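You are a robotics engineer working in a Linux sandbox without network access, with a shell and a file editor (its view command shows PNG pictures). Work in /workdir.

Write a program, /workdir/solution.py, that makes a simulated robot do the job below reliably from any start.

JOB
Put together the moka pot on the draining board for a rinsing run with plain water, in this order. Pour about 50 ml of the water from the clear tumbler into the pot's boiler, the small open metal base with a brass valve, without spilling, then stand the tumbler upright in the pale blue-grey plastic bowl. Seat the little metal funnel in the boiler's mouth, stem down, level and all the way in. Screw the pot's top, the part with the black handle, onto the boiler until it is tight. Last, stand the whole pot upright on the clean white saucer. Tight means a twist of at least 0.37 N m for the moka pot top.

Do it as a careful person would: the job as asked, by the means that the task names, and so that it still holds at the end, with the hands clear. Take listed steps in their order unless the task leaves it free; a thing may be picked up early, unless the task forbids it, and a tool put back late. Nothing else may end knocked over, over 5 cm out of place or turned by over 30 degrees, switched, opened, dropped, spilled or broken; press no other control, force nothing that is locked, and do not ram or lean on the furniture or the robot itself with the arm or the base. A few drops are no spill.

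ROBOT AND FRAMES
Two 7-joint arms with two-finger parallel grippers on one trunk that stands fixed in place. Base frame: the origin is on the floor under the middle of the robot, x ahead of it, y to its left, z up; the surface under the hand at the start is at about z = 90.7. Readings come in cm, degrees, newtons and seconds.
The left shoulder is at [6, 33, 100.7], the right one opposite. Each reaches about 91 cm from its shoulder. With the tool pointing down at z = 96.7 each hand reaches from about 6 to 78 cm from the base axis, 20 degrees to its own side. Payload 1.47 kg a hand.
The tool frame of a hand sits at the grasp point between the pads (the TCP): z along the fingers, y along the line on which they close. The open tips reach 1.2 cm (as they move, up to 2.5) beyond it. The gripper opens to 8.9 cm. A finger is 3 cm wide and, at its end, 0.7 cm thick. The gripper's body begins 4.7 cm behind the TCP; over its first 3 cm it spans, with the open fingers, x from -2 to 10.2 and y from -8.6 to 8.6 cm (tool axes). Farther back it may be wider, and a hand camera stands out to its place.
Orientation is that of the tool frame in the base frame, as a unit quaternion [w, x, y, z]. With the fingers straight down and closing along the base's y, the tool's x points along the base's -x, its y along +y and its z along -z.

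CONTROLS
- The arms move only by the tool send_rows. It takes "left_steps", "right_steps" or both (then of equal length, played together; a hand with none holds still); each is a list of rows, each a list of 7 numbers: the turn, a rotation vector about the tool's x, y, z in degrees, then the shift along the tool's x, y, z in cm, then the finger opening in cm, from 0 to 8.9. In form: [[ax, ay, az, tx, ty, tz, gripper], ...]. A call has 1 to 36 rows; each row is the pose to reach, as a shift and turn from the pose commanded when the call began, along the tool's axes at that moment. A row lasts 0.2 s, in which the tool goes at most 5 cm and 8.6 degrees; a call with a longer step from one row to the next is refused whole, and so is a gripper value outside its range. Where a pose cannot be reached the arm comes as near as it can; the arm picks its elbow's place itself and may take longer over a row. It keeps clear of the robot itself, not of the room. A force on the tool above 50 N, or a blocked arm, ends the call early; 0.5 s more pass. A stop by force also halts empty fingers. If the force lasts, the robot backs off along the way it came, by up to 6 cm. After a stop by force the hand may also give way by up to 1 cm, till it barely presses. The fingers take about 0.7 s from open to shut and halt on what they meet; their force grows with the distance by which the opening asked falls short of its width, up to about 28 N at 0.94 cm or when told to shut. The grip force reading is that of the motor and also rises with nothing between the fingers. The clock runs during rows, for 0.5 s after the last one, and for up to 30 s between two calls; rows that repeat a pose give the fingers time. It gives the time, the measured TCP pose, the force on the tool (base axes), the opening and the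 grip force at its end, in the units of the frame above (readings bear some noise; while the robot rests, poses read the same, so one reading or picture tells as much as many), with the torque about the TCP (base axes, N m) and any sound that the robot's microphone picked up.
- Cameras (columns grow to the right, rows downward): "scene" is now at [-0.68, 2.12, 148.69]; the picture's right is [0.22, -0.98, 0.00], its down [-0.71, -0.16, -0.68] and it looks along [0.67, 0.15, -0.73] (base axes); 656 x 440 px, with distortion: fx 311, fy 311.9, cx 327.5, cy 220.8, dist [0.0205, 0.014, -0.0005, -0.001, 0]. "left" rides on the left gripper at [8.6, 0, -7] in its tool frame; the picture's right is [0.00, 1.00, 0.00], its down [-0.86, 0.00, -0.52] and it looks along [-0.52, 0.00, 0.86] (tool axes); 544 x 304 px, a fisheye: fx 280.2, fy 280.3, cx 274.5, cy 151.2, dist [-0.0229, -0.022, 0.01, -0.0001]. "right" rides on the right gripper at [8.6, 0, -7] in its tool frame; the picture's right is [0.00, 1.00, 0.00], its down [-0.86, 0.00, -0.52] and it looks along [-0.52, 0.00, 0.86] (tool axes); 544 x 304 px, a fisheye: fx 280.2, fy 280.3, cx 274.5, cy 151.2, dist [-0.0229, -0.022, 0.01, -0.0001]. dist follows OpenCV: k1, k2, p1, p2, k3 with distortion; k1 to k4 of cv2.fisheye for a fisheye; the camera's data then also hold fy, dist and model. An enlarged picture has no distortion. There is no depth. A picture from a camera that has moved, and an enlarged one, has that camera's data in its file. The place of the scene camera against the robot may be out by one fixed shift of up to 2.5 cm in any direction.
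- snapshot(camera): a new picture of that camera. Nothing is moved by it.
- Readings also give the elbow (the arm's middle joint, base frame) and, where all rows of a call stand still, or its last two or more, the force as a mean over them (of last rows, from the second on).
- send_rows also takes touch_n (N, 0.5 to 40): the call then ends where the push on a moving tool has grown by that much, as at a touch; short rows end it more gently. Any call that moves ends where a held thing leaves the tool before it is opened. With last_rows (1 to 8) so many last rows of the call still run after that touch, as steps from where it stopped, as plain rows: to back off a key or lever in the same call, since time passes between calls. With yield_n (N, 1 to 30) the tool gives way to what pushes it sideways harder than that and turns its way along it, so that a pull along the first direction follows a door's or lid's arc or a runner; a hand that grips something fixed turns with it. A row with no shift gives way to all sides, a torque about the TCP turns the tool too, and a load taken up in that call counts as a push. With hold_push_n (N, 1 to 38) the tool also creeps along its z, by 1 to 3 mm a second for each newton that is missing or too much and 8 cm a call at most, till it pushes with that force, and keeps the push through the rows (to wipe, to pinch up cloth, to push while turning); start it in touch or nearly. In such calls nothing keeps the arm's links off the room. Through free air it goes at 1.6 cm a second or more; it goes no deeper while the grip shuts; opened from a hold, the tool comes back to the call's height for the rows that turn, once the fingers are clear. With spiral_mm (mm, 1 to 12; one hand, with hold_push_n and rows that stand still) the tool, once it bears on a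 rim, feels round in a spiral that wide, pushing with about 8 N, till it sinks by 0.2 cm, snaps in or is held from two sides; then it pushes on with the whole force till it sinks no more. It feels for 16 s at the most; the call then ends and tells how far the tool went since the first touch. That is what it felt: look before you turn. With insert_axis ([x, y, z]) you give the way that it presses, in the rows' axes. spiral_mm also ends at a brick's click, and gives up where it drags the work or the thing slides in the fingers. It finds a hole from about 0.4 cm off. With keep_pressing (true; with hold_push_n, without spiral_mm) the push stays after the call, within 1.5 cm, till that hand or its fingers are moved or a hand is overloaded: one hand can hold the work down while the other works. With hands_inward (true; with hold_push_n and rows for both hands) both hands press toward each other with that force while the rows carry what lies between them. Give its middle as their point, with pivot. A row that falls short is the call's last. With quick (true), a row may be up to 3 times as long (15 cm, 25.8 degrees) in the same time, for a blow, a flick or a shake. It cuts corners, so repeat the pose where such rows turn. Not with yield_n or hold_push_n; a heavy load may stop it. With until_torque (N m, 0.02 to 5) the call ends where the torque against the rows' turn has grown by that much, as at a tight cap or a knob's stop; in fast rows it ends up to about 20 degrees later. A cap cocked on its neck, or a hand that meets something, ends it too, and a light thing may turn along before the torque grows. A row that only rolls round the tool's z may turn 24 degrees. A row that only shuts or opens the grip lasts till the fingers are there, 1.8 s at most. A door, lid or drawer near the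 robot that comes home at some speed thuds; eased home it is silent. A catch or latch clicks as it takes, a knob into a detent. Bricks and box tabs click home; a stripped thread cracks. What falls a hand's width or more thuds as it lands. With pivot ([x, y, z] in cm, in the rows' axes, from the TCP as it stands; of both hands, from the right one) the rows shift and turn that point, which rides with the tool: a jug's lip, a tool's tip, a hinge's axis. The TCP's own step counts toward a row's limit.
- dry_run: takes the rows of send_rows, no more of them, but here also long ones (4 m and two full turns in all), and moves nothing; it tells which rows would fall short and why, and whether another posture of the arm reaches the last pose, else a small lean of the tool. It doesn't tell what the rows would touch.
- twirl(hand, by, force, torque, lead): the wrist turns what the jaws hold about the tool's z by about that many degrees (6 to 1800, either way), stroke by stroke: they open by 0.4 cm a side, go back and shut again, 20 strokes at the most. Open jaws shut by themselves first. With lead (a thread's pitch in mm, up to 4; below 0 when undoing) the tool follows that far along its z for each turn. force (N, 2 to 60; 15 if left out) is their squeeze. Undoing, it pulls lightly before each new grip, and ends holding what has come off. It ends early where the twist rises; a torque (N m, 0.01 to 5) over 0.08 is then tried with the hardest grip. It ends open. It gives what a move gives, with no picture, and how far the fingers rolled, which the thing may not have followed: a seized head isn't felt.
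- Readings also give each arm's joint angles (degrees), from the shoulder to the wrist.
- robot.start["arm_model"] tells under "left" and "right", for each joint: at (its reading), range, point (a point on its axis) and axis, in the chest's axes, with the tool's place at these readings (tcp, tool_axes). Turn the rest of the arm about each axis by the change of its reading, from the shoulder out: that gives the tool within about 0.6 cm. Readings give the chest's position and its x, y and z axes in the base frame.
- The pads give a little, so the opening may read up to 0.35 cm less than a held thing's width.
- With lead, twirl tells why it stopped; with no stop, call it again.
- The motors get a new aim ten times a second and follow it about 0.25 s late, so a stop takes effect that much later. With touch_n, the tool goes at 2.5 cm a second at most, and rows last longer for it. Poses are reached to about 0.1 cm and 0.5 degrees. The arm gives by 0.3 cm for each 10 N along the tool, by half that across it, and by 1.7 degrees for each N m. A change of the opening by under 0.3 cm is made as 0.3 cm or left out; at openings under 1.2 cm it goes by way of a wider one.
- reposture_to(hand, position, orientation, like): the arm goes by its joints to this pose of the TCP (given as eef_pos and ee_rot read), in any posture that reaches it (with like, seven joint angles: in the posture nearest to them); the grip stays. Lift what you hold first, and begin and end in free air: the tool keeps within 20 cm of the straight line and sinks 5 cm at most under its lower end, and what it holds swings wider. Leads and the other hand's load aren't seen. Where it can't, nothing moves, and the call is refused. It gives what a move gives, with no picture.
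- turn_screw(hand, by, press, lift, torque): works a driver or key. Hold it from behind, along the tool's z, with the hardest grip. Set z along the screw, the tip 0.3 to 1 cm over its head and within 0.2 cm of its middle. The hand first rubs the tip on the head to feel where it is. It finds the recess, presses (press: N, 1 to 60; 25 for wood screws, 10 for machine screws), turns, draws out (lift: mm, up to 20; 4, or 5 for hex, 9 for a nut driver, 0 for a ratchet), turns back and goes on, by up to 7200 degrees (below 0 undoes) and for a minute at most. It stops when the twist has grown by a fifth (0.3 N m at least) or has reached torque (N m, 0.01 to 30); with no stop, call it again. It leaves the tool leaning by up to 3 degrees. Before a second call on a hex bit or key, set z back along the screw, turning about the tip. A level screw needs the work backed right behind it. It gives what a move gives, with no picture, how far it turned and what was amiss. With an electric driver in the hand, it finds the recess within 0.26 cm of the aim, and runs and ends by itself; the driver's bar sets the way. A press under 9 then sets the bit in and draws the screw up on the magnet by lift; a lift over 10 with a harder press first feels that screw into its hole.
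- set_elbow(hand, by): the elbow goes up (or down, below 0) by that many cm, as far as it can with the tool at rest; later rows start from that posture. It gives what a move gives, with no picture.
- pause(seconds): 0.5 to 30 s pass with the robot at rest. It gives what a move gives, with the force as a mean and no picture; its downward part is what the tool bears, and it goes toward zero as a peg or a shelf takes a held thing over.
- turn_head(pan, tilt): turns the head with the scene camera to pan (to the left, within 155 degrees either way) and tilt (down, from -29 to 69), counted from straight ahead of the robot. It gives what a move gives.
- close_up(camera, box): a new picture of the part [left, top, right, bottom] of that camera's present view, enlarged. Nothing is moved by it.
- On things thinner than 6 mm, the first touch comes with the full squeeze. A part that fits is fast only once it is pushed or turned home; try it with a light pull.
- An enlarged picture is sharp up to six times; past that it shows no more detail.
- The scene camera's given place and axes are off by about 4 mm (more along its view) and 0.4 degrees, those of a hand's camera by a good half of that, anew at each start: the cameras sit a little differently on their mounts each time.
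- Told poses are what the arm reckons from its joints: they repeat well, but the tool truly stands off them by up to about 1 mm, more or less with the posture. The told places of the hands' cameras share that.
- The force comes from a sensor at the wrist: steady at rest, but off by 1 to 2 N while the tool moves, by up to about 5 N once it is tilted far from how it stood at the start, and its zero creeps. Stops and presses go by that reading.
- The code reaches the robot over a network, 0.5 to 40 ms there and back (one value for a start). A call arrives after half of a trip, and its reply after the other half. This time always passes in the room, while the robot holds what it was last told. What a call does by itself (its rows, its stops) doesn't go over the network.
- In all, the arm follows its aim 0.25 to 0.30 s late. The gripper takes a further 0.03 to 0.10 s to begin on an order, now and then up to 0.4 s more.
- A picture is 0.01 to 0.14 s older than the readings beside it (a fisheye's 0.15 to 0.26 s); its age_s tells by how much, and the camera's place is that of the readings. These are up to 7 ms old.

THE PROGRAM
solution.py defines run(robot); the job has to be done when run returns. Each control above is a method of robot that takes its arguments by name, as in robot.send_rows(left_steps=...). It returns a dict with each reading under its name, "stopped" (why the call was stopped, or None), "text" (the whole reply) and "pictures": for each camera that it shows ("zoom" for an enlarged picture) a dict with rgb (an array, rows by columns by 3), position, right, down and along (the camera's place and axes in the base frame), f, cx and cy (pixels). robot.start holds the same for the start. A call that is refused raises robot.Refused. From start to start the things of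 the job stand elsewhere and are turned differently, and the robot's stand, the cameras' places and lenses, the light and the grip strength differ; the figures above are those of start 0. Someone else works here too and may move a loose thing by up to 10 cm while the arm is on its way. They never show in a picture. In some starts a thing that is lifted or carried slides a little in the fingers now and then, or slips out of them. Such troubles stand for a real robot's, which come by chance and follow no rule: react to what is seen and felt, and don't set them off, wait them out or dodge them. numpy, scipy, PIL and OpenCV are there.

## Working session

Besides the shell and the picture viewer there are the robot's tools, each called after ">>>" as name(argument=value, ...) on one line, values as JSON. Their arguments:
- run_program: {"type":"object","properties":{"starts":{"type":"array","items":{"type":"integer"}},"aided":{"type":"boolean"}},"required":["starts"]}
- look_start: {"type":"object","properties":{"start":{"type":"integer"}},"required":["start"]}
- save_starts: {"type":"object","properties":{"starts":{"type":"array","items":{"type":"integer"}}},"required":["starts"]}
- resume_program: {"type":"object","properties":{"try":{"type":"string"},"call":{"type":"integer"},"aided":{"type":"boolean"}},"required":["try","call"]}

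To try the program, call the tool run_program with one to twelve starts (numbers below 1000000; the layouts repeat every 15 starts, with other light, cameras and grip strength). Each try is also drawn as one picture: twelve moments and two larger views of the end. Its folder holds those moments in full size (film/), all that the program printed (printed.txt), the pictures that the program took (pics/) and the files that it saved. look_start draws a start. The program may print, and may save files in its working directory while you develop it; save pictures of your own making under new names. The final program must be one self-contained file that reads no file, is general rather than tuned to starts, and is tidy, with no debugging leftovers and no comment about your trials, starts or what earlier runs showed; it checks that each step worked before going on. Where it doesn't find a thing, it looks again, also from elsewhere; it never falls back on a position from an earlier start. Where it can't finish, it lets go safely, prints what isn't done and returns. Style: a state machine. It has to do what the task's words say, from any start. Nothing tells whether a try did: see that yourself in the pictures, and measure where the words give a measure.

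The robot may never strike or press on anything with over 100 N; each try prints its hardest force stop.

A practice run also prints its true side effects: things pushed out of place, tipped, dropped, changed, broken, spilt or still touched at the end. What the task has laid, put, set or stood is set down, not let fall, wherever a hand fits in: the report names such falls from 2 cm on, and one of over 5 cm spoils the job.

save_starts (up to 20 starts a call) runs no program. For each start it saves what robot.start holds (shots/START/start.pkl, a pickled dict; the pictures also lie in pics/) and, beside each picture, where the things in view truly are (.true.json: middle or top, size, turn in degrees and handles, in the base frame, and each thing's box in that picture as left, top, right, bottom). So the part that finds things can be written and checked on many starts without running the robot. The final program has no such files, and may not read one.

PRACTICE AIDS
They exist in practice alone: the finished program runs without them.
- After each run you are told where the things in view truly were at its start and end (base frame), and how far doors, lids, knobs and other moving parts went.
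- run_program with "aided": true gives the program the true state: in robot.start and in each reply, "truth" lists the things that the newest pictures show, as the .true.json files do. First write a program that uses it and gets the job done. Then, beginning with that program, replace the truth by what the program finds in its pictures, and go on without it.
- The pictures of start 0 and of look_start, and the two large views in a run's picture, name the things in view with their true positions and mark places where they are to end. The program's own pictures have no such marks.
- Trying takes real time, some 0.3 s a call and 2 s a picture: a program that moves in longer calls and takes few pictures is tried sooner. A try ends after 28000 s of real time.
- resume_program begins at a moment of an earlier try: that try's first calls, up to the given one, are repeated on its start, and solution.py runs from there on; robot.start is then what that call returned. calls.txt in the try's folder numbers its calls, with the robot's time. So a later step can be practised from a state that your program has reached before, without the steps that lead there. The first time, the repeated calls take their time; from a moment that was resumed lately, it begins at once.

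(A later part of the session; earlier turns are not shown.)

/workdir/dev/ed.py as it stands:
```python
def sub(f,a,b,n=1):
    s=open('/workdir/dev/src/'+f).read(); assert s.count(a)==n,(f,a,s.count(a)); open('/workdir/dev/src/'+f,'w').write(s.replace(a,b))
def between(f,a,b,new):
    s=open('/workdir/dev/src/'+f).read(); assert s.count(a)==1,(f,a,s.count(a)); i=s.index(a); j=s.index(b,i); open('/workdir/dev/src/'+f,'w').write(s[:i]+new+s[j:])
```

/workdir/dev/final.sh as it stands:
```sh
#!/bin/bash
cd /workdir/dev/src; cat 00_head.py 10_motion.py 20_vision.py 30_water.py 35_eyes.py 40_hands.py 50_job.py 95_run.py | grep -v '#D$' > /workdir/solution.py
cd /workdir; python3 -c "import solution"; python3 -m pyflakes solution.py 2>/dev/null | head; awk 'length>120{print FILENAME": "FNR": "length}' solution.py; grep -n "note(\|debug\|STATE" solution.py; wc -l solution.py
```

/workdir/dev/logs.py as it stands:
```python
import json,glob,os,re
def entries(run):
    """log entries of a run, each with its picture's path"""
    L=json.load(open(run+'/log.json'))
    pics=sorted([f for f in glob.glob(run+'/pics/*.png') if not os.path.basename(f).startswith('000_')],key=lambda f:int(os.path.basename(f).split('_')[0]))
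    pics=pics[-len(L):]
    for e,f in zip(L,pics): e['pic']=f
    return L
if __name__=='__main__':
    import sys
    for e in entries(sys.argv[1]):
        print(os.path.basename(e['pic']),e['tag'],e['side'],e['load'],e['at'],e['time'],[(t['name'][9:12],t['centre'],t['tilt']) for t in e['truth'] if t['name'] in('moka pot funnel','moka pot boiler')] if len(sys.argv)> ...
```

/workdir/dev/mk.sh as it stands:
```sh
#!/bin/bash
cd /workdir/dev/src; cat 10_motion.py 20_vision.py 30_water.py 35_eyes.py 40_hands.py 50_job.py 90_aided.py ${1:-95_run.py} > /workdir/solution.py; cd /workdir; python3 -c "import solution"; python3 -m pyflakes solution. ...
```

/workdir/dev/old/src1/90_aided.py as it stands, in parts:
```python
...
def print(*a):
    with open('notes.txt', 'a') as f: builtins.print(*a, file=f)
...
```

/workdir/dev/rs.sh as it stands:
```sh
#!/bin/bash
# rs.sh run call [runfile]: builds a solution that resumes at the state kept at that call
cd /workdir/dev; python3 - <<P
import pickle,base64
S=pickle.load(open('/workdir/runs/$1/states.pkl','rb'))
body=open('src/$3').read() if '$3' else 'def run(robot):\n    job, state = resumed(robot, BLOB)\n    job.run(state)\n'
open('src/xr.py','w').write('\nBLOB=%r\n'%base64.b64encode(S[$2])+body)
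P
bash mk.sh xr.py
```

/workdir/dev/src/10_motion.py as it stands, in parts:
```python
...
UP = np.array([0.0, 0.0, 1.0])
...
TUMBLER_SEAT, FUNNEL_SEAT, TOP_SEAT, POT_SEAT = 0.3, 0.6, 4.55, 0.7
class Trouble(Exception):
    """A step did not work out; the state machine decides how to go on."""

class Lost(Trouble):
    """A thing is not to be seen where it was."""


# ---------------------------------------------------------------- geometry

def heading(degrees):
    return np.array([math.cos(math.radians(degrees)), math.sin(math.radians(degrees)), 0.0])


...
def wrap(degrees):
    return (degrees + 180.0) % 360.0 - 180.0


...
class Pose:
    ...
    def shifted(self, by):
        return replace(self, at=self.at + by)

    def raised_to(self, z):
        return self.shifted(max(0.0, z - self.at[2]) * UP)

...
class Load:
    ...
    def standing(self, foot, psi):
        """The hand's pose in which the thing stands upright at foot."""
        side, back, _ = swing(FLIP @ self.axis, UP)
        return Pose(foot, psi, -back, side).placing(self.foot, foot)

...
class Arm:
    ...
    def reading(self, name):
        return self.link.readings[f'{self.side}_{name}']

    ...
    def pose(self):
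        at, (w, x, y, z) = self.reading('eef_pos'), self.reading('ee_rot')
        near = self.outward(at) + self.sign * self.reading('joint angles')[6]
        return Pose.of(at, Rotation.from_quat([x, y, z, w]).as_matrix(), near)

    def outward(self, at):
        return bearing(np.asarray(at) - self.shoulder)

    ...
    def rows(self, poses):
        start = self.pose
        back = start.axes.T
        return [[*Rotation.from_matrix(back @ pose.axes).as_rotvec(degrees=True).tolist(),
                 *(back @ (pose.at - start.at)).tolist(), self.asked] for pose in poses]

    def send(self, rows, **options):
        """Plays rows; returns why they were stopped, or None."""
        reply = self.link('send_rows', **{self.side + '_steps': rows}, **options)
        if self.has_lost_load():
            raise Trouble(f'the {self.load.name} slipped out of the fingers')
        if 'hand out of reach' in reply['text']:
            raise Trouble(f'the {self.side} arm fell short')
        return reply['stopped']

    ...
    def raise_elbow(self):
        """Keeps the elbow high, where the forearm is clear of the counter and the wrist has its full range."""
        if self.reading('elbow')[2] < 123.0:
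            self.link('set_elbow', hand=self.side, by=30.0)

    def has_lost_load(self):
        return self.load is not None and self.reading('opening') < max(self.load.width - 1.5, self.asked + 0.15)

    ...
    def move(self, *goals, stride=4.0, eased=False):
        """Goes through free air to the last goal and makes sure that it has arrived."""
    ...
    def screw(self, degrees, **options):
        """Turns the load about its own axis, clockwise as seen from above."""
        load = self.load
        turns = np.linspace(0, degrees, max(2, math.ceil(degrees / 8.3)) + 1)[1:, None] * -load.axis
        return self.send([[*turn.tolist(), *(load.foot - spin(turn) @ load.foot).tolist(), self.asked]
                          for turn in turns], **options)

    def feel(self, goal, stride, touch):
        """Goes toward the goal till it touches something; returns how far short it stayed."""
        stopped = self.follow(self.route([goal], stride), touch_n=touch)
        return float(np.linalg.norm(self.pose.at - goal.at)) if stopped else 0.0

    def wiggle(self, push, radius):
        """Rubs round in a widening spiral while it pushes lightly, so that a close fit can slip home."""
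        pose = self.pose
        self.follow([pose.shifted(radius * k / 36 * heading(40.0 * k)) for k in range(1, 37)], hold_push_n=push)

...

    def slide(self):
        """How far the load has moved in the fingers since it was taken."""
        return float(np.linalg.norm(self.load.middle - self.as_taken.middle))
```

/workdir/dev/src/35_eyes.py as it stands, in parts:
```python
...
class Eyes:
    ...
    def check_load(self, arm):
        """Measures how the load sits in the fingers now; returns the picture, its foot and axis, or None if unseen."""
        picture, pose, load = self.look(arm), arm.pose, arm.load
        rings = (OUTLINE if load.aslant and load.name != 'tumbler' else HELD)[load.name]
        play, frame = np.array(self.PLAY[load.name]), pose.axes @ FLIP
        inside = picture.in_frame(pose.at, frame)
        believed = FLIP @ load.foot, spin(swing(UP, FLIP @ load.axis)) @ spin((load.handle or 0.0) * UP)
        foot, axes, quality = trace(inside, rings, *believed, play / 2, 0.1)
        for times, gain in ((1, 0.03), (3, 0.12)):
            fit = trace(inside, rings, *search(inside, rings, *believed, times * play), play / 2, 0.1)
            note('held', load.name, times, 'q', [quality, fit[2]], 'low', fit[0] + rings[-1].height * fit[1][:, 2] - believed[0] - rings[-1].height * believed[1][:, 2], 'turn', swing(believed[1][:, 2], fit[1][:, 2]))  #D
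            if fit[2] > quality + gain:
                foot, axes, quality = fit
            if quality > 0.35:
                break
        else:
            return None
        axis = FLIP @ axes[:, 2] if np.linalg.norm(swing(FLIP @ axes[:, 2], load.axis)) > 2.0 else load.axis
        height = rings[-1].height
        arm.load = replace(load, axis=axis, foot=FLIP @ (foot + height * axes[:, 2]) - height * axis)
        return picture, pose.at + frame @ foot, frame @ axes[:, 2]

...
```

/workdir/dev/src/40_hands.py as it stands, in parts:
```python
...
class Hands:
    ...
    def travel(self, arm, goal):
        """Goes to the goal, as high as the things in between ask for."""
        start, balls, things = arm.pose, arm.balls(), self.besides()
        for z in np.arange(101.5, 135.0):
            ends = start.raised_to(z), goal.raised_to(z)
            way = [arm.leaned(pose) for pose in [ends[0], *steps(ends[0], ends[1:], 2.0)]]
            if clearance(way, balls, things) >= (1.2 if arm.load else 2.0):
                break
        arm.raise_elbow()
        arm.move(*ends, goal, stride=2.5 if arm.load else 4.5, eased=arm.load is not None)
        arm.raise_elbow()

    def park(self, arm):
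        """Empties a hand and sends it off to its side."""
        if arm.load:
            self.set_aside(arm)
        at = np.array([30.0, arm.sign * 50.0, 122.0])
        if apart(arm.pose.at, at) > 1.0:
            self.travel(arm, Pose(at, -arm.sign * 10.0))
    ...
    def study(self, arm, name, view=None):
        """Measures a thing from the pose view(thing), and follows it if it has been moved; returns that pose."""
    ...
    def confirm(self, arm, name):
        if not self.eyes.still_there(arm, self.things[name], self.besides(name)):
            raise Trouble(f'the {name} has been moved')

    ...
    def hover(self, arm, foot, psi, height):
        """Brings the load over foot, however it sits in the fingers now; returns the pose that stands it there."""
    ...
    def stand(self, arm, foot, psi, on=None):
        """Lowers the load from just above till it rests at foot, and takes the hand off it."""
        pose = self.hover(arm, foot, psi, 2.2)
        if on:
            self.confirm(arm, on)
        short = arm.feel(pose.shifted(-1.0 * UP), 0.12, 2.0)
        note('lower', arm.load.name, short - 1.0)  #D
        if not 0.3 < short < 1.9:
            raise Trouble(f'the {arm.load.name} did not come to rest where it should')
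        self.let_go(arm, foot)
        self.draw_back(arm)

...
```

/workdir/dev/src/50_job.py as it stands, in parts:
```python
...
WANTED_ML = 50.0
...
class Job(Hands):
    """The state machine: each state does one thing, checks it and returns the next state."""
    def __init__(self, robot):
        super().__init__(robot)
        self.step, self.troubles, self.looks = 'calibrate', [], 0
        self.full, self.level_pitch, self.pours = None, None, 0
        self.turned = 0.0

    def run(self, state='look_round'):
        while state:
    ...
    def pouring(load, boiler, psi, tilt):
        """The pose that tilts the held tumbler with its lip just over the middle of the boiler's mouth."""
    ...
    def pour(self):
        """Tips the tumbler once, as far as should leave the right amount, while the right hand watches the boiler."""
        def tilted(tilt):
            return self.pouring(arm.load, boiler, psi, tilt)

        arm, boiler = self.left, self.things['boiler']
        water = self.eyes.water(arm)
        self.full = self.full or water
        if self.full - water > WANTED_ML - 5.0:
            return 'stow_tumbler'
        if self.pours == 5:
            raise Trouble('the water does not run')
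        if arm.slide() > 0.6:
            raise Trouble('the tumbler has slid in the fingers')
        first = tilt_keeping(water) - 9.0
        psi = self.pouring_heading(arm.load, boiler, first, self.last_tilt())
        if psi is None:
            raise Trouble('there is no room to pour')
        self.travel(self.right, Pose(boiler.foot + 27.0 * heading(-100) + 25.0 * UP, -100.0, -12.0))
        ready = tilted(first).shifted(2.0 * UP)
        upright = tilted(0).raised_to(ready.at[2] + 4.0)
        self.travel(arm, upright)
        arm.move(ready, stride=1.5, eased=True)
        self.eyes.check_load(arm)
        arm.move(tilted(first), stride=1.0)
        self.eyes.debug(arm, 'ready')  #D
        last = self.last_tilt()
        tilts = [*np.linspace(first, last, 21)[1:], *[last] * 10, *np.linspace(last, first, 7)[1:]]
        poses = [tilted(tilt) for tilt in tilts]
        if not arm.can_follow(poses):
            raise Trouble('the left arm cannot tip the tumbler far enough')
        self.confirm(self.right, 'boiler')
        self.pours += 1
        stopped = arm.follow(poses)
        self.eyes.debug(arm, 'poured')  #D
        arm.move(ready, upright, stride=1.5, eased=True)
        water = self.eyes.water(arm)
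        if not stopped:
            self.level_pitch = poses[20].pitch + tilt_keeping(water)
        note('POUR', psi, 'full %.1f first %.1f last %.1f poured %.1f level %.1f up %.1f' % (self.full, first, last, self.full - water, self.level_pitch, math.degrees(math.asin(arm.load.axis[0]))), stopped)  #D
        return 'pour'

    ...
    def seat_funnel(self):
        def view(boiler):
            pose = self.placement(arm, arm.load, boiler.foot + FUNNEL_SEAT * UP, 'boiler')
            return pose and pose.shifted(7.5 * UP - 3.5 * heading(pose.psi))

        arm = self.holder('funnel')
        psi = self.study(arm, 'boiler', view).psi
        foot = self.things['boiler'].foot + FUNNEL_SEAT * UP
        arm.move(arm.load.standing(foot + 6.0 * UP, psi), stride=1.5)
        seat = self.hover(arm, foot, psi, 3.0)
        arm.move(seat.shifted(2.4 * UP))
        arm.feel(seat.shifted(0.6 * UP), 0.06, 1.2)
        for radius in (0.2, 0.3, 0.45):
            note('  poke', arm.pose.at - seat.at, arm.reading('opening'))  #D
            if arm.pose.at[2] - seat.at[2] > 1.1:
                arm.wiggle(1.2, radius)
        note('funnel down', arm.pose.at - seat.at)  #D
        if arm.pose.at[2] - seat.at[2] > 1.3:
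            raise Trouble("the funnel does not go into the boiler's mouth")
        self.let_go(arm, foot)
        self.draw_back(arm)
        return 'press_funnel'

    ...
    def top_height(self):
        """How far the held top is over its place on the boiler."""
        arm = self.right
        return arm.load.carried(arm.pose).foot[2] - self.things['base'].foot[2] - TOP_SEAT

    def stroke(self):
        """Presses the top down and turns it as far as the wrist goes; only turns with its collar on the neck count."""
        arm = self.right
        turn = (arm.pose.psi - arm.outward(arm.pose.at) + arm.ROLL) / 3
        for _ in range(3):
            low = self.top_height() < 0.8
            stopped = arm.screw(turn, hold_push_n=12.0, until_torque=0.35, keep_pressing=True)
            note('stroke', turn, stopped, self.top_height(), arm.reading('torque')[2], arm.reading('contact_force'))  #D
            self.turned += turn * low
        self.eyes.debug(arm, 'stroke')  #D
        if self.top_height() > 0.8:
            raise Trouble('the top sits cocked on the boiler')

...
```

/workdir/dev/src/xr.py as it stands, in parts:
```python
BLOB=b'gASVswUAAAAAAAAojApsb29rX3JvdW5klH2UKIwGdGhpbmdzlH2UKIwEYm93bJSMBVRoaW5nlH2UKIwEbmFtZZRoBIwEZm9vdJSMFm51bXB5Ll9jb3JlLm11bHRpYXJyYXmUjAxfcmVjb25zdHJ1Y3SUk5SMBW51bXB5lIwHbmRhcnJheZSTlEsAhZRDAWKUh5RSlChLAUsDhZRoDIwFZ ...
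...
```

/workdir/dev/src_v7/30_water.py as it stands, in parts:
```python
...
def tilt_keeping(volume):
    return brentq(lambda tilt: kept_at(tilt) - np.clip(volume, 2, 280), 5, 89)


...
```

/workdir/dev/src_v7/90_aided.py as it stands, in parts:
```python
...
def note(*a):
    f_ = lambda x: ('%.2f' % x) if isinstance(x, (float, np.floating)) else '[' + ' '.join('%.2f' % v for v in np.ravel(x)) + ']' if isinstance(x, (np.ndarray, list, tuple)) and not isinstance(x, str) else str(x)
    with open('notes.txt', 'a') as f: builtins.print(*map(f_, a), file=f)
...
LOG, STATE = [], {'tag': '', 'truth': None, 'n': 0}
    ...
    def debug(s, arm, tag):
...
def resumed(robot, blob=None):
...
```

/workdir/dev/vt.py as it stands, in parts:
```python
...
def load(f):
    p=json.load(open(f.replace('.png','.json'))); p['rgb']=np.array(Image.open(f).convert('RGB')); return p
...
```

```bash
cd /workdir/dev; grep -h "^top short" ../runs/037_*/notes.txt ../runs/040_*/notes.txt | awk '{printf "%s ", $3}'; echo; grep -h -A3 "^top short" ../runs/037_*/notes.txt ../runs/040_*/notes.txt | grep stroke | awk '{printf "%s ", $4}'; echo; awk '/== set_top/{p=1} /== tighten/{p=0} p' ../runs/040_start91/notes.txt | cut -c1-150 | head -30
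```

```text
0.38 0.37 0.35 0.33 0.50 0.45 0.36 0.32 0.27 0.35 0.33 0.45 0.32 0.46 1.45 0.96 0.42 0.41 0.99 0.29 0.31 0.84 
0.29 0.25 0.13 0.26 0.23 0.10 0.23 0.18 0.08 0.19 0.16 0.07 0.40 0.35 0.28 0.35 0.26 0.19 0.30 0.22 0.15 0.26 0.19 0.11 0.20 0.13 0.01 0.22 0.18 0.12 0.24 0.14 0.10 0.40 0.40 0.31 0.22 0.15 0.02 0.36 0.28 0.20 1.43 1.33 0.46 0.25 0.20 0.13 0.30 0.23 0.14 0.24 0.26 0.19 0.27 0.17 0.02 0.21 0.17 0.05 0.23 0.18 0.10 0.20 0.15 0.06 
== set_top 339.20 call 282
spot base 0.70 [-0.08 -0.08]
fit base 0.98 [0.10 0.10 0.07]
MEASURE base right [0.07 0.05 -0.07] None 
held top q [0.58 0.57] low [0.18 0.03 -0.02] turn [-0.39 -1.33 -0.00]
HAND hover top [0.05 0.06 -0.04] tilt 0 expected 0 w 6.96 t 358.00 call 296
top short 1.45
stroke 108.06 None 1.43 0.07 [1.40 -2.70 10.20]
stroke 108.06 None 1.33 0.09 [-2.20 -0.20 10.20]
stroke 108.06 None 0.46 0.05 [0.50 0.50 10.50]
HAND stroke top [0.07 0.09 0.00] tilt 2 expected 1 w 6.96 t 371.90 call 301
== run_thread 373.30 call 302
outline top 0.72
stroke 108.15 None -0.07 0.06 [0.00 -1.70 11.20]
stroke 108.15 None -0.16 0.11 [1.40 -0.60 11.60]
stroke 108.15 None -0.15 0.11 [-0.40 -1.10 12.10]
HAND stroke top [0.17 -0.02 -0.38] tilt 0 expected 0 w 6.96 t 397.60 call 317
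== run_thread 399.10 call 318
outline top 0.64
stroke 84.06 None -0.01 0.07 [0.00 0.90 10.70]
stroke 84.06 None -0.13 0.15 [1.40 0.20 12.10]
stroke 84.06 None -0.08 0.09 [0.60 -2.00 13.10]
HAND stroke top [0.07 -0.03 -0.33] tilt 0 expected 1 w 6.96 t 421.80 call 334
== run_thread 423.20 call 335
outline top 0.64
stroke 108.12 None -0.08 0.07 [0.40 0.00 11.40]
stroke 108.12 None -0.19 0.11 [1.00 -0.80 11.50]
stroke 108.12 None -0.11 0.07 [1.10 -1.10 11.80]
HAND stroke top [0.08 0.01 -0.42] tilt 0 expected 0 w 6.96 t 447.50 call 350
HAND lifted top [0.08 -0.04 -0.42] tilt 1 expected 0 w 6.96 t 450.70 call 353
```

```bash
cd /workdir/dev; cp -r src src_v8; python3 - <<'P'
from ed import *
# load check: wide search only where it is trustworthy
sub('35_eyes.py','''        for times, gain in ((1, 0.03), (3, 0.12)):
''','''        searches = [(1, 0.03)] if load.name == 'tumbler' and not load.aslant else [(1, 0.03), (3, 0.12)]
        for times, gain in searches:
''')
between('10_motion.py','    def slide(self):','\n        return float(np.linalg.norm(self.load.middle','''    def has_slid(self):
        """Whether the load has moved in the fingers since it was taken, by its looks or by their opening."""''')
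sub('10_motion.py','''        return float(np.linalg.norm(self.load.middle - self.as_taken.middle))''','''        return (np.linalg.norm(self.load.middle - self.as_taken.middle) > 0.6
                or abs(self.reading('opening') - self.as_taken.width) > 0.06)''')
sub('10_motion.py','''class Lost(Trouble):
    """A thing is not to be seen where it was."""
''','''class Lost(Trouble):
    """A thing is not to be seen where it was."""


class Short(Trouble):
    """An arm could not follow its rows."""
''')
sub('10_motion.py',"raise Trouble(f'the {self.side} arm fell short')","raise Short(f'the {self.side} arm fell short')")
sub('10_motion.py','''    def has_lost_load(self):''','''    def unwind(self):
        """Changes to the shoulder's other posture, well above the board, if its first joint is nearing its stop."""
        (turn, lean, twist, *others), pose = self.reading('joint angles'), self.pose
        if abs(turn) > 115.0 and lean < 0.0:
            self.move(pose.raised_to(122.0))
            with suppress(Trouble):
                self.link('reposture_to', hand=self.side, position=self.reading('eef_pos'),
                          orientation=self.reading('ee_rot'), like=[wrap(turn + 180), -lean, wrap(twist + 180), *others])
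            note('UNWIND', turn, lean, twist, self.reading('joint angles'), self.pose.at)  #D
            self.move(pose)

    def has_lost_load(self):''')
sub('40_hands.py','''        arm.move(*ends, goal, stride=2.5 if arm.load else 4.5, eased=arm.load is not None)
        arm.raise_elbow()
''','''        try:
            arm.move(*ends, goal, stride=2.5 if arm.load else 4.5, eased=arm.load is not None)
        except Short:
            arm.move(arm.pose.raised_to(z), ends[0], stride=2.5, eased=True)
            raise
        arm.raise_elbow()
        if arm.load is None:
            arm.unwind()
''')
sub('40_hands.py','if not 0.3 < short < 1.9:','if not 0.3 < short < (1.9 if on else 3.0):')
between('50_job.py','''        def tilted(tilt):
            return self.pouring(arm.load''','''        first = tilt_keeping(water) - 9.0''','''        def tilted(tilt):
            return self.pouring(arm.load, boiler, psi, tilt)

        def check_grip():
            if arm.has_slid():
                raise Trouble('the tumbler has slid in the fingers')

        arm, boiler = self.left, self.things['boiler']
        water = self.eyes.water(arm)
        check_grip()
        if not self.pours:
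            self.full = water
        if self.full - water > WANTED_ML - 5.0:
            return 'stow_tumbler'
        if self.pours == 5 or water > self.full + 10.0:
            raise Trouble('the water in the tumbler does not get less')
''')
sub('50_job.py','''        arm.move(ready, stride=1.5, eased=True)
        self.eyes.check_load(arm)
        arm.move(tilted(first), stride=1.0)
''','''        check_grip()
        arm.move(ready, stride=1.5, eased=True)
        self.eyes.check_load(arm)
        check_grip()
        arm.move(tilted(first), stride=1.0)
''')
sub('50_job.py','''        self.confirm(self.right, 'boiler')
        self.pours += 1
''','''        self.confirm(self.right, 'boiler')
        check_grip()
        self.pours += 1
''')
sub('50_job.py','''        self.turned = 0.0
        self.stroke()
''','''        for radius in (0.2, 0.3, 0.45):
            if self.top_height() > 0.7:
                arm.wiggle(3.0, radius)
                note('  top wiggle', self.top_height(), arm.pose.at - seat.at)  #D
        if self.top_height() > 0.7:
            raise Trouble("the top does not go over the boiler's neck")
        self.turned = 0.0
        self.stroke()
''')
between('50_job.py','    def stroke(self):','''        self.eyes.debug(arm, 'stroke')''','''    def stroke(self):
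        """Presses the top down and turns it as far as the wrist goes."""
        arm = self.right
        turn = (arm.pose.psi - arm.outward(arm.pose.at) + arm.ROLL) / 3
        for _ in range(3):
            stopped = arm.screw(turn, hold_push_n=12.0, until_torque=0.35, keep_pressing=True)
            note('stroke', turn, stopped, self.top_height(), arm.reading('torque')[2], arm.reading('contact_force'))  #D
            self.turned += turn
''')
P
cat > src/x5.py <<'P'
def run(robot):
    job, state = resumed(robot, BLOB)
    Job.take_tumbler = lambda s: None
    job.run(state)
P
grep -n "^==" ../runs/040_start89/notes.txt | head -3; bash rs.sh 040_start89 21 x5.py
```

```text
1:== look_round 0.00 call 0
8:== calibrate 26.30 call 21
19:== clear_way 70.70 call 50
```

>>> resume_program(try="040_start89", call=21, aided=true)

```text
start 89: the program ran to its end; ended at 122 s after 74 calls; force stops 0; side effects: none; picture: runs/041_start89/film.png
truly, at the start (base frame, cm): tumbler middle [45.7, 26.8, 95.0], turned -52.0 degrees; moka pot boiler middle [50.2, -14.3, 93.4], turned -88.0 degrees; moka pot funnel middle [53.0, 10.6, 93.0], turned -22.0 degrees; moka boiler top [50.3, -14.3, 91.0], turned -88.0 degrees; saucer middle [51.9, -29.6, 91.7], turned 126.0 degrees; moka pot lid middle [61.0, -6.6, 98.3], turned to -0.0 degrees (shut 0.0, open 110.0); moka pot top middle [61.0, -7.9, 94.0], turned -90.0 degrees
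truly, at the end (base frame, cm): tumbler middle [45.7, 26.8, 95.0], turned -52.0 degrees; moka pot boiler middle [45.0, 0.3, 93.3], turned -86.0 degrees; moka pot funnel middle [53.0, 10.6, 93.0], turned -22.0 degrees; moka boiler top [45.1, 0.3, 90.9], turned -86.0 degrees; saucer middle [51.9, -29.6, 91.7], turned 126.0 degrees; moka pot lid middle [61.0, -6.6, 98.3], turned to -0.0 degrees (shut 0.0, open 110.0); moka pot top middle [61.0, -7.9, 94.0], turned -90.0 degrees; thirteenth curtain ring middle [28.2, 28.8, 83.7], slid to -0.0 (shut 0.0, open 55.2); dishwasher power key middle [30.4, 15.8, 72.9], slid to -0.0 (shut 0.0, open 0.2); twelfth curtain ring middle [28.2, 33.9, 83.7], slid to 0.0 (shut 0.0, open 50.9); small plastic bowl middle [76.0, 27.0, 94.1], turned -36.0 degrees; dishwasher programme dial middle [29.7, -23.7, 72.9], turned to 0.0 degrees (shut 0.0, open 180.0); eleventh curtain ring middle [28.2, 38.5, 83.7], slid to -0.0 (shut 0.0, open 47.1); worn scouring pad middle [62.2, -58.5, 92.6]
truly, parts that move: moka pot lid turns from 0 (shut) to 110 (open) degrees: -0 at the start, -0 to -0 on the way, -0 at the end; ninth curtain ring slides from 0 (shut) to 348 (open) mm: 0 at the start, 0 to 0 on the way, 0 at the end; tenth curtain ring slides from 0 (shut) to 397 (open) mm: -0 at the start, -0 to -0 on the way, -0 at the end; eighth curtain ring slides from 0 (shut) to 295 (open) mm: -0 at the start, -0 to -0 on the way, -0 at the end; eleventh curtain ring slides from 0 (shut) to 471 (open) mm: -0 at the start, -0 to -0 on the way, -0 at the end; seventh curtain ring slides from 0 (shut) to 252 (open) mm: -0 at the start, -0 to -0 on the way, -0 at the end; twelfth curtain ring slides from 0 (shut) to 509 (open) mm: 0 at the start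, 0 to 0 on the way, 0 at the end; sixth curtain ring slides from 0 (shut) to 199 (open) mm: 0 at the start, 0 to 0 on the way, 0 at the end
```

```bash
cd /workdir; cat runs/041_start89/notes.txt | cut -c1-170; python3 - <<'P'
import json
for l in open('/workdir/runs/041_start89/calls.jsonl'):
    d=json.loads(l)
    if 'left_eef_pos' in d and d['c']!='pause' and d['n']>17:
        print(d['n'],d['c'],d['time_s'],d['left_eef_pos'],d['left_joint angles'],d['left_elbow'])
P
```

```text
== calibrate 27.40 call 0
spot funnel 0.98 [0.40 0.16]
fit funnel 0.96 [-0.04 0.02 0.22]
spot funnel 0.99 [0.28 0.40]
fit funnel 0.98 [-0.00 0.08 0.22]
calibrated right [-0.14 -0.08 0.22]
UNWIND 139.40 -22.70 -104.80 [10.40 24.00 21.60 42.60 -9.60 114.50 -89.60] [54.23 13.57 121.97]
spot funnel 0.98 [0.28 0.52]
fit funnel 0.98 [-0.08 -0.04 0.00]
spot funnel 0.98 [0.40 0.40]
fit funnel 0.95 [0.04 -0.18 0.05]
calibrated left [0.07 -0.16 0.03]
== clear_way 81.20 call 37
SHIFT boiler left 0.00 [50.18 -14.84 90.68] [45.02 0.30 90.57]
spot boiler 0.85 [0.64 0.40]
fit boiler 0.95 [-0.56 0.13 -0.13]
MEASURE boiler left [0.10 -0.02 0.03] None 
outline boiler 0.76
HAND lifted boiler [-0.06 0.04 0.03] tilt 0 expected 0 w 5.20 t 102.90 call 58
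held boiler 1 q [0.17 0.39] low [-0.00 -0.05 -0.45] turn [1.35 1.56 -0.01]
HAND hover boiler [0.00 0.04 0.09] tilt 2 expected 0 w 4.97 t 111.00 call 66
lower boiler 0.12
spot boiler 0.82 [0.40 -0.20]
fit boiler 0.91 [-0.37 0.21 -0.11]
MEASURE boiler left [0.08 -0.02 0.02] None 
== take_tumbler 121.40 call 73
18 send_rows 55.5 [30.04, 49.96, 121.98] [41.9, -44.2, -36.0, 97.6, -27.5, 117.4, -9.1] [-4.89, 46.9, 124.7]
19 send_rows 56.7 [30.04, 49.95, 121.98] [41.9, -44.2, -36.0, 97.6, -27.5, 117.4, -9.1] [-4.89, 46.9, 124.7]
20 send_rows 57.4 [30.04, 49.96, 121.98] [41.9, -44.2, -36.0, 97.6, -27.5, 117.4, -9.2] [-4.89, 46.9, 124.7]
21 send_rows 61.4 [54.23, 13.44, 103.03] [139.8, -22.7, -105.0, 95.6, -22.6, 79.3, -78.0] [18.9, 37.18, 127.2]
22 send_rows 62.1 [54.24, 13.4, 103.07] [139.4, -22.7, -104.8, 95.7, -22.3, 79.0, -77.8] [18.78, 37.29, 127.18]
23 send_rows 63.7 [54.31, 13.42, 122.06] [173.9, -32.9, -114.6, 40.0, -34.6, 119.7, -79.4] [24.08, 30.09, 124.09]
24 send_rows 64.5 [54.19, 13.35, 121.92] [173.2, -32.5, -114.2, 41.1, -34.3, 119.3, -79.2] [24.0, 30.3, 124.2]
25 send_rows 65.2 [54.28, 13.53, 122.01] [173.9, -32.9, -114.6, 40.0, -34.7, 119.9, -79.5] [24.19, 30.1, 124.09]
26 reposture_to 69.2 [54.23, 13.57, 121.97] [10.4, 24.0, 21.6, 42.6, -9.6, 114.5, -89.6] [21.79, 28.11, 125.52]
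27 send_rows 70.9 [54.29, 13.38, 103.14] [2.8, 8.8, 21.1, 96.3, -3.4, 75.5, -91.3] [15.2, 30.7, 128.9]
28 send_rows 71.6 [54.25, 13.36, 102.99] [2.8, 9.1, 21.1, 96.1, -3.2, 75.8, -90.9] [15.41, 30.6, 128.9]
29 send_rows 72.4 [54.21, 13.41, 103.14] [2.8, 8.6, 21.1, 96.6, -3.3, 75.3, -91.4] [15.1, 30.69, 128.91]
33 send_rows 79.4 [51.09, 7.0, 103.11] [17.5, 8.1, 13.4, 96.9, -1.8, 74.9, 94.9] [14.39, 29.11, 129.0]
34 send_rows 80.2 [51.19, 7.11, 103.13] [17.7, 8.4, 13.3, 96.5, -2.2, 75.3, 95.6] [14.52, 28.99, 128.91]
38 send_rows 82.9 [51.18, 7.11, 103.12] [17.7, 8.4, 13.3, 96.5, -2.2, 75.4, 95.6] [14.52, 28.99, 128.91]
39 send_rows 86.0 [46.88, -13.74, 105.85] [33.7, 35.0, 26.8, 56.2, -14.7, 91.7, 38.3] [21.91, 19.59, 121.99]
40 send_rows 86.8 [46.78, -13.86, 105.7] [33.8, 35.0, 26.8, 56.4, -14.7, 91.6, 38.5] [21.78, 19.52, 121.98]
41 send_rows 87.5 [46.86, -13.82, 105.73] [34.3, 35.3, 26.5, 55.7, -15.3, 92.1, 38.6] [21.8, 19.3, 121.91]
42 set_elbow 88.4 [46.86, -13.82, 105.74] [34.3, 35.3, 26.5, 55.7, -15.3, 92.1, 38.6] [21.81, 19.4, 121.91]
46 send_rows 91.0 [50.26, -14.29, 101.71] [33.9, 40.8, 25.1, 53.6, -16.3, 88.3, 37.0] [23.6, 18.5, 119.81]
47 send_rows 92.5 [50.35, -14.36, 101.94] [34.2, 41.6, 25.2, 51.7, -16.2, 89.4, 36.3] [23.79, 18.21, 119.41]
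48 send_rows 93.3 [50.27, -14.33, 101.79] [34.5, 41.9, 25.0, 51.3, -16.4, 89.9, 36.4] [23.81, 18.09, 119.3]
51 send_rows 97.7 [50.29, -14.29, 97.16] [32.3, 40.3, 25.0, 62.0, -16.0, 81.1, 37.1] [23.91, 18.99, 120.01]
52 send_rows 98.4 [50.32, -14.32, 97.31] [32.0, 39.9, 25.1, 62.6, -15.7, 80.5, 37.5] [23.81, 19.18, 120.08]
53 send_rows 99.2 [50.31, -14.36, 97.2] [32.1, 40.0, 25.1, 62.6, -15.8, 80.5, 37.1] [23.88, 19.19, 120.09]
54 send_rows 99.9 [50.28, -14.27, 97.3] [32.4, 39.8, 24.9, 62.5, -16.3, 80.8, 37.3] [23.8, 19.11, 120.1]
56 send_rows 101.5 [50.27, -14.28, 97.31] [32.4, 39.9, 24.9, 62.4, -16.3, 80.8, 37.3] [23.8, 19.11, 120.1]
57 send_rows 102.9 [50.32, -14.31, 98.79] [33.1, 40.2, 24.7, 59.3, -16.2, 83.5, 37.0] [23.69, 18.8, 120.01]
59 set_elbow 104.0 [50.27, -14.36, 98.82] [40.9, 38.4, 10.7, 59.8, -7.1, 82.3, 32.9] [22.19, 17.69, 120.4]
60 send_rows 107.4 [44.96, 0.34, 99.42] [31.6, 6.7, 9.0, 104.4, -1.5, 69.3, 30.9] [12.89, 27.81, 129.2]
61 send_rows 108.2 [44.97, 0.23, 99.44] [31.8, 6.5, 9.0, 104.7, -1.9, 68.8, 31.8] [12.8, 27.82, 129.2]
62 send_rows 108.9 [44.95, 0.26, 99.38] [31.7, 6.8, 9.0, 104.3, -1.5, 69.2, 31.0] [12.9, 27.81, 129.22]
65 send_rows 111.0 [44.93, 0.3, 99.82] [31.4, 4.8, 8.9, 106.7, -0.7, 66.6, 30.3] [12.11, 28.31, 129.49]
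67 send_rows 115.5 [44.98, 0.37, 97.77] [31.3, 5.6, 8.9, 109.1, -0.8, 63.5, 30.4] [12.41, 28.1, 129.4]
68 send_rows 116.9 [44.98, 0.37, 97.77] [31.3, 5.6, 8.9, 109.1, -0.9, 63.5, 30.9] [12.41, 28.1, 129.4]
69 send_rows 118.5 [44.96, 0.39, 104.78] [31.1, 4.0, 9.2, 99.5, -0.6, 74.6, 30.7] [11.71, 28.61, 129.59]
70 send_rows 120.4 [42.3, 2.5, 105.6] [30.3, -1.2, 9.7, 103.6, 0.1, 77.4, -0.3] [9.5, 29.89, 130.11]
```

```bash
cd /workdir/dev; python3 - <<'P'
from ed import *
between('10_motion.py','    def unwind(self):','    def has_lost_load(self):','''    def unwind(self):
        """Changes to the shoulder's other posture, well above the board, if its first joint is nearing its stop."""
        (turn, lean, twist, *others), pose = self.reading('joint angles'), self.pose
        if abs(turn) > 115.0 and lean < 0.0:
            self.move(pose.shifted(12.0 * UP - 10.0 * heading(self.outward(pose.at))))
            with suppress(Trouble):
                self.link('reposture_to', hand=self.side, like=[wrap(turn + 180), -lean, wrap(twist + 180), *others],
                          position=self.reading('eef_pos'), orientation=self.reading('ee_rot'))
            note('UNWIND', turn, lean, twist, self.reading('joint angles'), self.pose.at)  #D
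            self.move(pose)

''')
P
cat > src/x5.py <<'P'
def run(robot):
    job, state = resumed(robot, BLOB)
    Job.clear_way = lambda s: None
    job.run(state)
P
bash rs.sh 040_start89 21 x5.py
```

```text
(no output)
```

>>> resume_program(try="040_start89", call=21, aided=true)

```text
start 89: the program ran to its end; ended at 73 s after 32 calls; force stops 0; side effects: none; picture: runs/042_start89/film.png
truly, at the start (base frame, cm): tumbler middle [45.7, 26.8, 95.0], turned -52.0 degrees; moka pot boiler middle [50.2, -14.3, 93.4], turned -88.0 degrees; moka pot funnel middle [53.0, 10.6, 93.0], turned -22.0 degrees; moka boiler top [50.3, -14.3, 91.0], turned -88.0 degrees; saucer middle [51.9, -29.6, 91.7], turned 126.0 degrees; moka pot lid middle [61.0, -6.6, 98.3], turned to -0.0 degrees (shut 0.0, open 110.0); moka pot top middle [61.0, -7.9, 94.0], turned -90.0 degrees
truly, at the end (base frame, cm): tumbler middle [45.7, 26.8, 95.0], turned -52.0 degrees; moka pot boiler middle [50.2, -14.3, 93.4], turned -88.0 degrees; moka pot funnel middle [53.0, 10.6, 93.0], turned -22.0 degrees; moka boiler top [50.3, -14.3, 91.0], turned -88.0 degrees; saucer middle [51.9, -29.6, 91.7], turned 126.0 degrees; moka pot lid middle [61.0, -6.6, 98.3], turned to -0.0 degrees (shut 0.0, open 110.0); moka pot top middle [61.0, -7.9, 94.0], turned -90.0 degrees; small plastic bowl middle [76.0, 27.0, 94.1], turned -36.0 degrees; thirteenth curtain ring middle [28.2, 28.8, 83.7], slid to -0.0 (shut 0.0, open 55.2); dishwasher power key middle [30.4, 15.8, 72.9], slid to -0.0 (shut 0.0, open 0.2); twelfth curtain ring middle [28.2, 33.9, 83.7], slid to 0.0 (shut 0.0, open 50.9); mesh basket middle [80.0, -20.6, 98.3], turned -90.0 degrees; eleventh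 curtain ring middle [28.2, 38.5, 83.7], slid to -0.0 (shut 0.0, open 47.1); worn scouring pad middle [62.2, -58.5, 92.6]
truly, parts that move: moka pot lid turns from 0 (shut) to 110 (open) degrees: -0 at the start, -0 to -0 on the way, -0 at the end; ninth curtain ring slides from 0 (shut) to 348 (open) mm: 0 at the start, 0 to 0 on the way, 0 at the end; tenth curtain ring slides from 0 (shut) to 397 (open) mm: -0 at the start, -0 to -0 on the way, -0 at the end; eighth curtain ring slides from 0 (shut) to 295 (open) mm: -0 at the start, -0 to -0 on the way, -0 at the end; eleventh curtain ring slides from 0 (shut) to 471 (open) mm: -0 at the start, -0 to -0 on the way, -0 at the end; seventh curtain ring slides from 0 (shut) to 252 (open) mm: -0 at the start, -0 to -0 on the way, -0 at the end; twelfth curtain ring slides from 0 (shut) to 509 (open) mm: 0 at the start, 0 to 0 on the way, 0 at the end; sixth curtain ring slides from 0 (shut) to 199 (open) mm: 0 at the start, 0 to 0 on the way, 0 at the end
```

```bash
cd /workdir; grep UNWIND runs/042_start89/notes.txt | cut -c1-170; python3 - <<'P'
import json
for l in open('/workdir/runs/042_start89/calls.jsonl'):
    d=json.loads(l)
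    if 'left_eef_pos' in d and d['c']!='pause' and d['n']>20:
        print(d['n'],d['c'],d['time_s'],d['left_eef_pos'],d['left_joint angles'],d['left_elbow'])
P
cd dev; cat > src/x6.py <<'P'
def run(robot):
    job, state = resumed(robot, BLOB)
    arm = job.right
    def view(base):
        psi = arm.outward(base.foot) + arm.ROLL
        return arm.load.standing(base.foot + (TOP_SEAT + 5.5) * UP - 4.5 * heading(psi), psi)
    psi = job.study(arm, 'base', view).psi
    for off, way in ((0, 0), (0.1, 0), (0.1, 180), (0.15, 90), (0.15, 270), (0.25, 45), (0.25, 225), (0.35, 135), (0.35, 315)):
        seat = job.hover(arm, job.things['base'].foot + TOP_SEAT * UP + off * heading(way), psi, 3.0)
        arm.feel(seat.shifted(-0.4 * UP), 0.12, 3.0)
        note('OFF', off, way, job.top_height())
        for radius in (0.2, 0.3, 0.45):
            if job.top_height() > 0.7:
                arm.wiggle(3.0, radius)
                note('  top wiggle', job.top_height(), arm.pose.at - seat.at)
        arm.move(arm.pose.shifted(4 * UP), stride=1.0)
        psi = job.study(arm, 'base', view).psi
        note('  truth', [(t['name'], t['centre'], t['tilt']) for t in STATE['truth'] if t['name'] in ('moka pot funnel', 'moka pot boiler')].__repr__())
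P
bash rs.sh 040_start91 282 x6.py
```

```text
UNWIND 139.50 -23.10 -104.60 [-26.90 -12.60 41.70 96.00 8.50 93.40 -101.60] [44.99 17.14 115.17]
21 send_rows 59.8 [44.97, 17.12, 115.14] [96.0, -21.5, -57.7, 95.7, -18.2, 95.6, -77.8] [11.19, 40.61, 129.0]
22 reposture_to 63.0 [44.99, 17.14, 115.17] [-26.9, -12.6, 41.7, 96.0, 8.5, 93.4, -101.6] [5.3, 28.7, 130.1]
23 send_rows 64.5 [54.29, 13.36, 103.02] [-20.5, 11.9, 47.5, 96.2, -8.9, 76.0, -87.7] [16.29, 32.71, 128.61]
24 send_rows 65.2 [54.3, 13.38, 103.2] [-20.5, 11.7, 47.4, 96.1, -8.8, 76.0, -87.3] [16.2, 32.69, 128.71]
28 send_rows 72.2 [51.15, 7.06, 103.16] [1.4, 9.5, 31.2, 96.3, -5.0, 75.6, 97.3] [15.2, 30.09, 128.9]
```

>>> resume_program(try="040_start91", call=282, aided=true)

```text
start 91: the program crashed; ended at 397 s after 37 calls; force stops 0; side effects: moka top is still touched; picture: runs/043_start91/film.png
truly, at the start (base frame, cm): tumbler middle [44.0, 34.7, 95.0], turned 100.0 degrees; moka pot boiler middle [42.3, 15.7, 93.3], turned 28.0 degrees; moka pot funnel middle [40.0, 0.5, 93.1], turned -167.0 degrees; moka boiler top [42.3, 15.7, 90.9], turned 28.0 degrees; saucer middle [54.6, -17.0, 91.7], turned -155.0 degrees; moka pot lid middle [56.0, 6.6, 98.2], turned to -0.0 degrees (shut 0.0, open 110.0); moka pot top middle [56.0, 5.3, 94.0], turned -90.0 degrees; thirteenth curtain ring middle [23.1, 38.8, 83.7], slid to -0.0 (shut 0.0, open 55.2); twelfth curtain ring middle [23.1, 43.9, 83.7], slid to 0.0 (shut 0.0, open 50.9); eleventh curtain ring middle [23.1, 48.5, 83.7], slid to -0.0 (shut 0.0, open 47.1)
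truly, at the end (base frame, cm): tumbler middle [67.7, 39.0, 95.3], turned 128.0 degrees; moka pot boiler middle [45.9, 19.1, 98.4], turned 28.0 degrees; moka pot funnel middle [45.6, 19.7, 98.7], turned -161.0 degrees; moka boiler top [45.9, 19.4, 96.0], turned 28.0 degrees; saucer middle [54.6, -17.0, 91.7], turned -155.0 degrees; moka pot lid middle [45.6, 18.5, 108.1], turned to -0.0 degrees (shut 0.0, open 110.0); moka pot top middle [46.7, 19.5, 104.0], turned 36.0 degrees; small plastic bowl middle [67.5, 38.8, 94.1], turned 98.0 degrees; thirteenth curtain ring middle [23.1, 38.8, 83.7], slid to -0.0 (shut 0.0, open 55.2); eleventh curtain ring middle [23.1, 48.5, 83.7], slid to -0.0 (shut 0.0, open 47.1); twelfth curtain ring middle [23.1, 43.9, 83.7], slid to 0.0 (shut 0.0, open 50.9); tenth curtain ring middle [23.1, 56.7, 83.8], slid to -0.0 (shut 0.0, open 39.7); dishwasher start key middle [25.4, 13.7, 73.5], slid to -0.0 (shut 0.0, open 0.2); dishwasher power key middle [25.4, 25.8, 72.9], slid to -0.0 (shut 0.0, open 0.2); ninth curtain ring middle [23.1, 62.4, 83.8], slid to 0.0 (shut 0.0, open 34.8); mesh basket middle [75.0, -7.4, 98.3], turned -90.0 degrees
truly, parts that move: moka pot lid turns from 0 (shut) to 110 (open) degrees: -0 at the start, -0 to -0 on the way, -0 at the end; thirteenth curtain ring slides from 0 (shut) to 552 (open) mm: -0 at the start, -0 to -0 on the way, -0 at the end; twelfth curtain ring slides from 0 (shut) to 509 (open) mm: 0 at the start, 0 to 0 on the way, 0 at the end; eleventh curtain ring slides from 0 (shut) to 471 (open) mm: -0 at the start, -0 to -0 on the way, -0 at the end; tenth curtain ring slides from 0 (shut) to 397 (open) mm: -0 at the start, -0 to -0 on the way, -0 at the end; ninth curtain ring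 slides from 0 (shut) to 348 (open) mm: 0 at the start, 0 to 0 on the way, 0 at the end; eighth curtain ring slides from 0 (shut) to 295 (open) mm: -0 at the start, -0 to -0 on the way, -0 at the end; dishwasher start key slides from 0 (shut) to 2 (open) mm: -0 at the start, -0 to -0 on the way, -0 at the end
Traceback (most recent call last):
  File "solution.py", line 1950, in run
    psi = job.study(arm, 'base', view).psi
          ~~~~~~~~~^^^^^^^^^^^^^^^^^^^
  File "solution.py", line 1225, in study
    raise Lost(f'the {name} is not where it was')
<run_path>.Lost: the base is not where it was
```

```bash
cd /workdir; grep "OFF\|wiggle\|truth\|MEASURE\|HAND" runs/043_start91/notes.txt | cut -c1-150
```

```text
MEASURE base right [-0.04 0.13 -0.07] None 
HAND hover top [0.09 -0.01 -0.11] tilt 1 expected 0 w 7.00 t 355.30 call 14
OFF 0 0 0.42
MEASURE base right [-0.34 0.27 -0.07] None 
  truth [('moka pot boiler', [42.3, 15.7, 93.3], 0), ('moka pot funnel', [42.1, 16.3, 93.4], 12)]
HAND hover top [0.07 -0.00 -0.00] tilt 2 expected 0 w 6.96 t 369.60 call 26
OFF 0.10 0 1.07
  top wiggle 1.04 [0.09 -0.07 1.04]
  top wiggle 0.45 [0.38 -0.11 0.45]
MEASURE base right None None FAILED
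```

```bash
cd /workdir/dev; python3 - <<'P'
from logs import entries
import os
for run,lo,hi in (('040_start91',225,360),('043_start91',0,99)):
    print(run)
    for e in entries('/workdir/runs/'+run):
        if e['kind']=='snapshot' and lo<=e['n']<=hi:
            print(' ',os.path.basename(e['pic']),e['n'],e['tag'],e['at'],[(t['name'][9:12],t['centre'],t['tilt']) for t in e['truth'] or [] if t['name'] in('moka pot funnel','moka pot boiler')])
P
cat ../runs/043_start91/notes.txt | cut -c1-150
```

```text
040_start91
  258_right.png 226 at grasp [40.08, 0.43, 97.14] [('boi', [42.4, 15.6, 93.3], 0), ('fun', [40.0, 0.5, 93.1], 0)]
  261_right.png 229 lifted [40.04, 0.43, 98.66] [('boi', [42.4, 15.6, 93.3], 0), ('fun', [40.1, 0.4, 94.6], 1)]
  264_right.png 232 sight boiler [39.6, 13.44, 105.11] [('boi', [42.4, 15.6, 93.3], 0), ('fun', [39.6, 13.5, 100.6], 0)]
  270_right.png 237 held [42.35, 15.61, 100.65] [('boi', [42.4, 15.6, 93.3], 0), ('fun', [42.4, 15.6, 96.2], 1)]
  273_right.png 240 hover [42.27, 15.59, 101.12] [('boi', [42.4, 15.6, 93.3], 0), ('fun', [42.3, 15.7, 96.6], 0)]
  285_right.png 251 sight base [40.24, 12.83, 105.66] [('boi', [42.3, 15.6, 93.3], 0), ('fun', [42.3, 15.6, 93.6], 0)]
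  296_right.png 261 sight base [40.22, 12.89, 105.71] [('boi', [42.3, 15.6, 93.3], 0), ('fun', [42.3, 15.7, 93.6], 0)]
  302_right.png 267 sight top [55.62, 2.72, 110.8] [('boi', [42.3, 15.6, 93.3], 0), ('fun', [42.3, 15.7, 93.6], 0)]
  309_right.png 273 confirm top [56.03, 6.51, 101.07] [('boi', [42.3, 15.6, 93.3], 0), ('fun', [42.3, 15.7, 93.6], 0)]
  313_right.png 277 at grasp [56.02, 6.44, 96.49] [('boi', [42.3, 15.6, 93.3], 0), ('fun', [42.3, 15.7, 93.6], 0)]
  318_right.png 282 lifted [56.0, 6.43, 98.02] [('boi', [42.3, 15.6, 93.3], 0), ('fun', [42.3, 15.7, 93.6], 0)]
  325_right.png 288 sight base [46.01, 18.14, 106.47] [('boi', [42.3, 15.6, 93.3], 0), ('fun', [42.3, 15.7, 93.6], 0)]
  331_right.png 294 held [42.32, 15.64, 103.97] [('boi', [42.3, 15.6, 93.3], 0), ('fun', [42.3, 15.7, 93.6], 0)]
  333_right.png 296 hover [42.54, 15.77, 104.01] [('boi', [42.3, 15.6, 93.3], 0), ('fun', [42.3, 15.7, 93.6], 0)]
  339_right.png 301 stroke [42.43, 15.95, 101.48] [('boi', [42.2, 16.0, 93.4], 2), ('fun', [42.1, 16.0, 93.9], 5)]
  347_right.png 309 confirm top [42.43, 15.85, 105.45] [('boi', [42.2, 16.0, 93.3], 0), ('fun', [42.3, 16.0, 93.6], 0)]
  350_right.png 312 at grasp [42.51, 15.82, 101.05] [('boi', [42.2, 16.0, 93.3], 0), ('fun', [42.3, 16.0, 93.6], 0)]
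  356_right.png 317 stroke [42.56, 15.89, 100.95] [('boi', [42.5, 15.8, 93.3], 0), ('fun', [43.0, 16.0, 93.5], 12)]
  363_right.png 324 confirm top [42.61, 15.95, 105.53] [('boi', [42.5, 15.8, 93.3], 0), ('fun', [43.0, 16.0, 93.5], 13)]
  369_right.png 329 at grasp [42.61, 15.92, 100.94] [('boi', [42.5, 15.8, 93.3], 0), ('fun', [43.0, 16.0, 93.5], 13)]
  374_right.png 334 stroke [42.65, 15.95, 100.92] [('boi', [42.6, 15.8, 93.3], 0), ('fun', [42.3, 16.2, 93.5], 12)]
  382_right.png 342 confirm top [42.65, 15.97, 105.47] [('boi', [42.6, 15.8, 93.3], 0), ('fun', [42.3, 16.2, 93.5], 12)]
  386_right.png 345 at grasp [42.7, 16.01, 101.0] [('boi', [42.6, 15.8, 93.3], 0), ('fun', [42.3, 16.2, 93.5], 12)]
  391_right.png 350 stroke [42.79, 16.09, 100.89] [('boi', [42.7, 15.9, 93.3], 0), ('fun', [42.2, 16.0, 93.5], 12)]
  394_right.png 353 lifted [42.8, 16.11, 103.89] [('boi', [42.7, 15.9, 96.3], 1), ('fun', [42.2, 16.0, 96.5], 12)]
043_start91
  328_right.png 7 sight base [45.98, 18.17, 106.51] [('boi', [42.4, 15.6, 93.3], 0), ('fun', [42.3, 15.7, 93.6], 0)]
  332_right.png 11 held [42.34, 15.64, 104.01] [('boi', [42.4, 15.6, 93.3], 0), ('fun', [42.3, 15.7, 93.6], 0)]
  335_right.png 14 hover [42.56, 15.94, 104.38] [('boi', [42.4, 15.6, 93.3], 0), ('fun', [42.3, 15.7, 93.6], 0)]
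  341_right.png 20 sight base [46.3, 18.5, 106.88] [('boi', [42.3, 15.7, 93.3], 0), ('fun', [42.1, 16.3, 93.4], 12)]
  345_right.png 24 held [42.31, 16.09, 104.36] [('boi', [42.3, 15.7, 93.3], 0), ('fun', [42.1, 16.3, 93.5], 14)]
  348_right.png 26 hover [42.42, 16.09, 104.51] [('boi', [42.3, 15.7, 93.3], 0), ('fun', [42.1, 16.3, 93.5], 14)]
  359_right.png 36 sight base [45.87, 18.71, 106.95] [('boi', [45.9, 19.1, 98.4], 5), ('fun', [45.6, 19.7, 98.7], 17)]
spot base 0.72 [-0.08 0.04]
fit base 0.93 [0.09 0.07 0.10]
MEASURE base right [-0.04 0.13 -0.07] None 
held top 1 q [0.24 0.56] low [0.30 0.00 -0.36] turn [0.75 0.40 0.00]
HAND hover top [0.09 -0.01 -0.11] tilt 1 expected 0 w 7.00 t 355.30 call 14
OFF 0 0 0.42
spot base 0.60 [-0.08 0.04]
fit base 0.30 [-0.38 0.14 0.32]
MEASURE base right [-0.34 0.27 -0.07] None 
  truth [('moka pot boiler', [42.3, 15.7, 93.3], 0), ('moka pot funnel', [42.1, 16.3, 93.4], 12)]
held top 1 q [0.21 0.50] low [0.08 -0.38 -0.12] turn [-2.54 -0.08 -0.01]
HAND hover top [0.07 -0.00 -0.00] tilt 2 expected 0 w 6.96 t 369.60 call 26
OFF 0.10 0 1.07
  top wiggle 1.04 [0.09 -0.07 1.04]
  top wiggle 0.45 [0.38 -0.11 0.45]
spot base 0.22 [4.48 3.76]
   MOVED base [41.96 15.97 90.45] [45.90 19.10 95.62] hand right [45.87 18.71 106.95] t 396.40
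   MOVED base [41.96 15.97 90.45] [45.90 19.10 95.62] hand right [45.87 18.71 106.95] t 396.40
MEASURE base right None None FAILED
```

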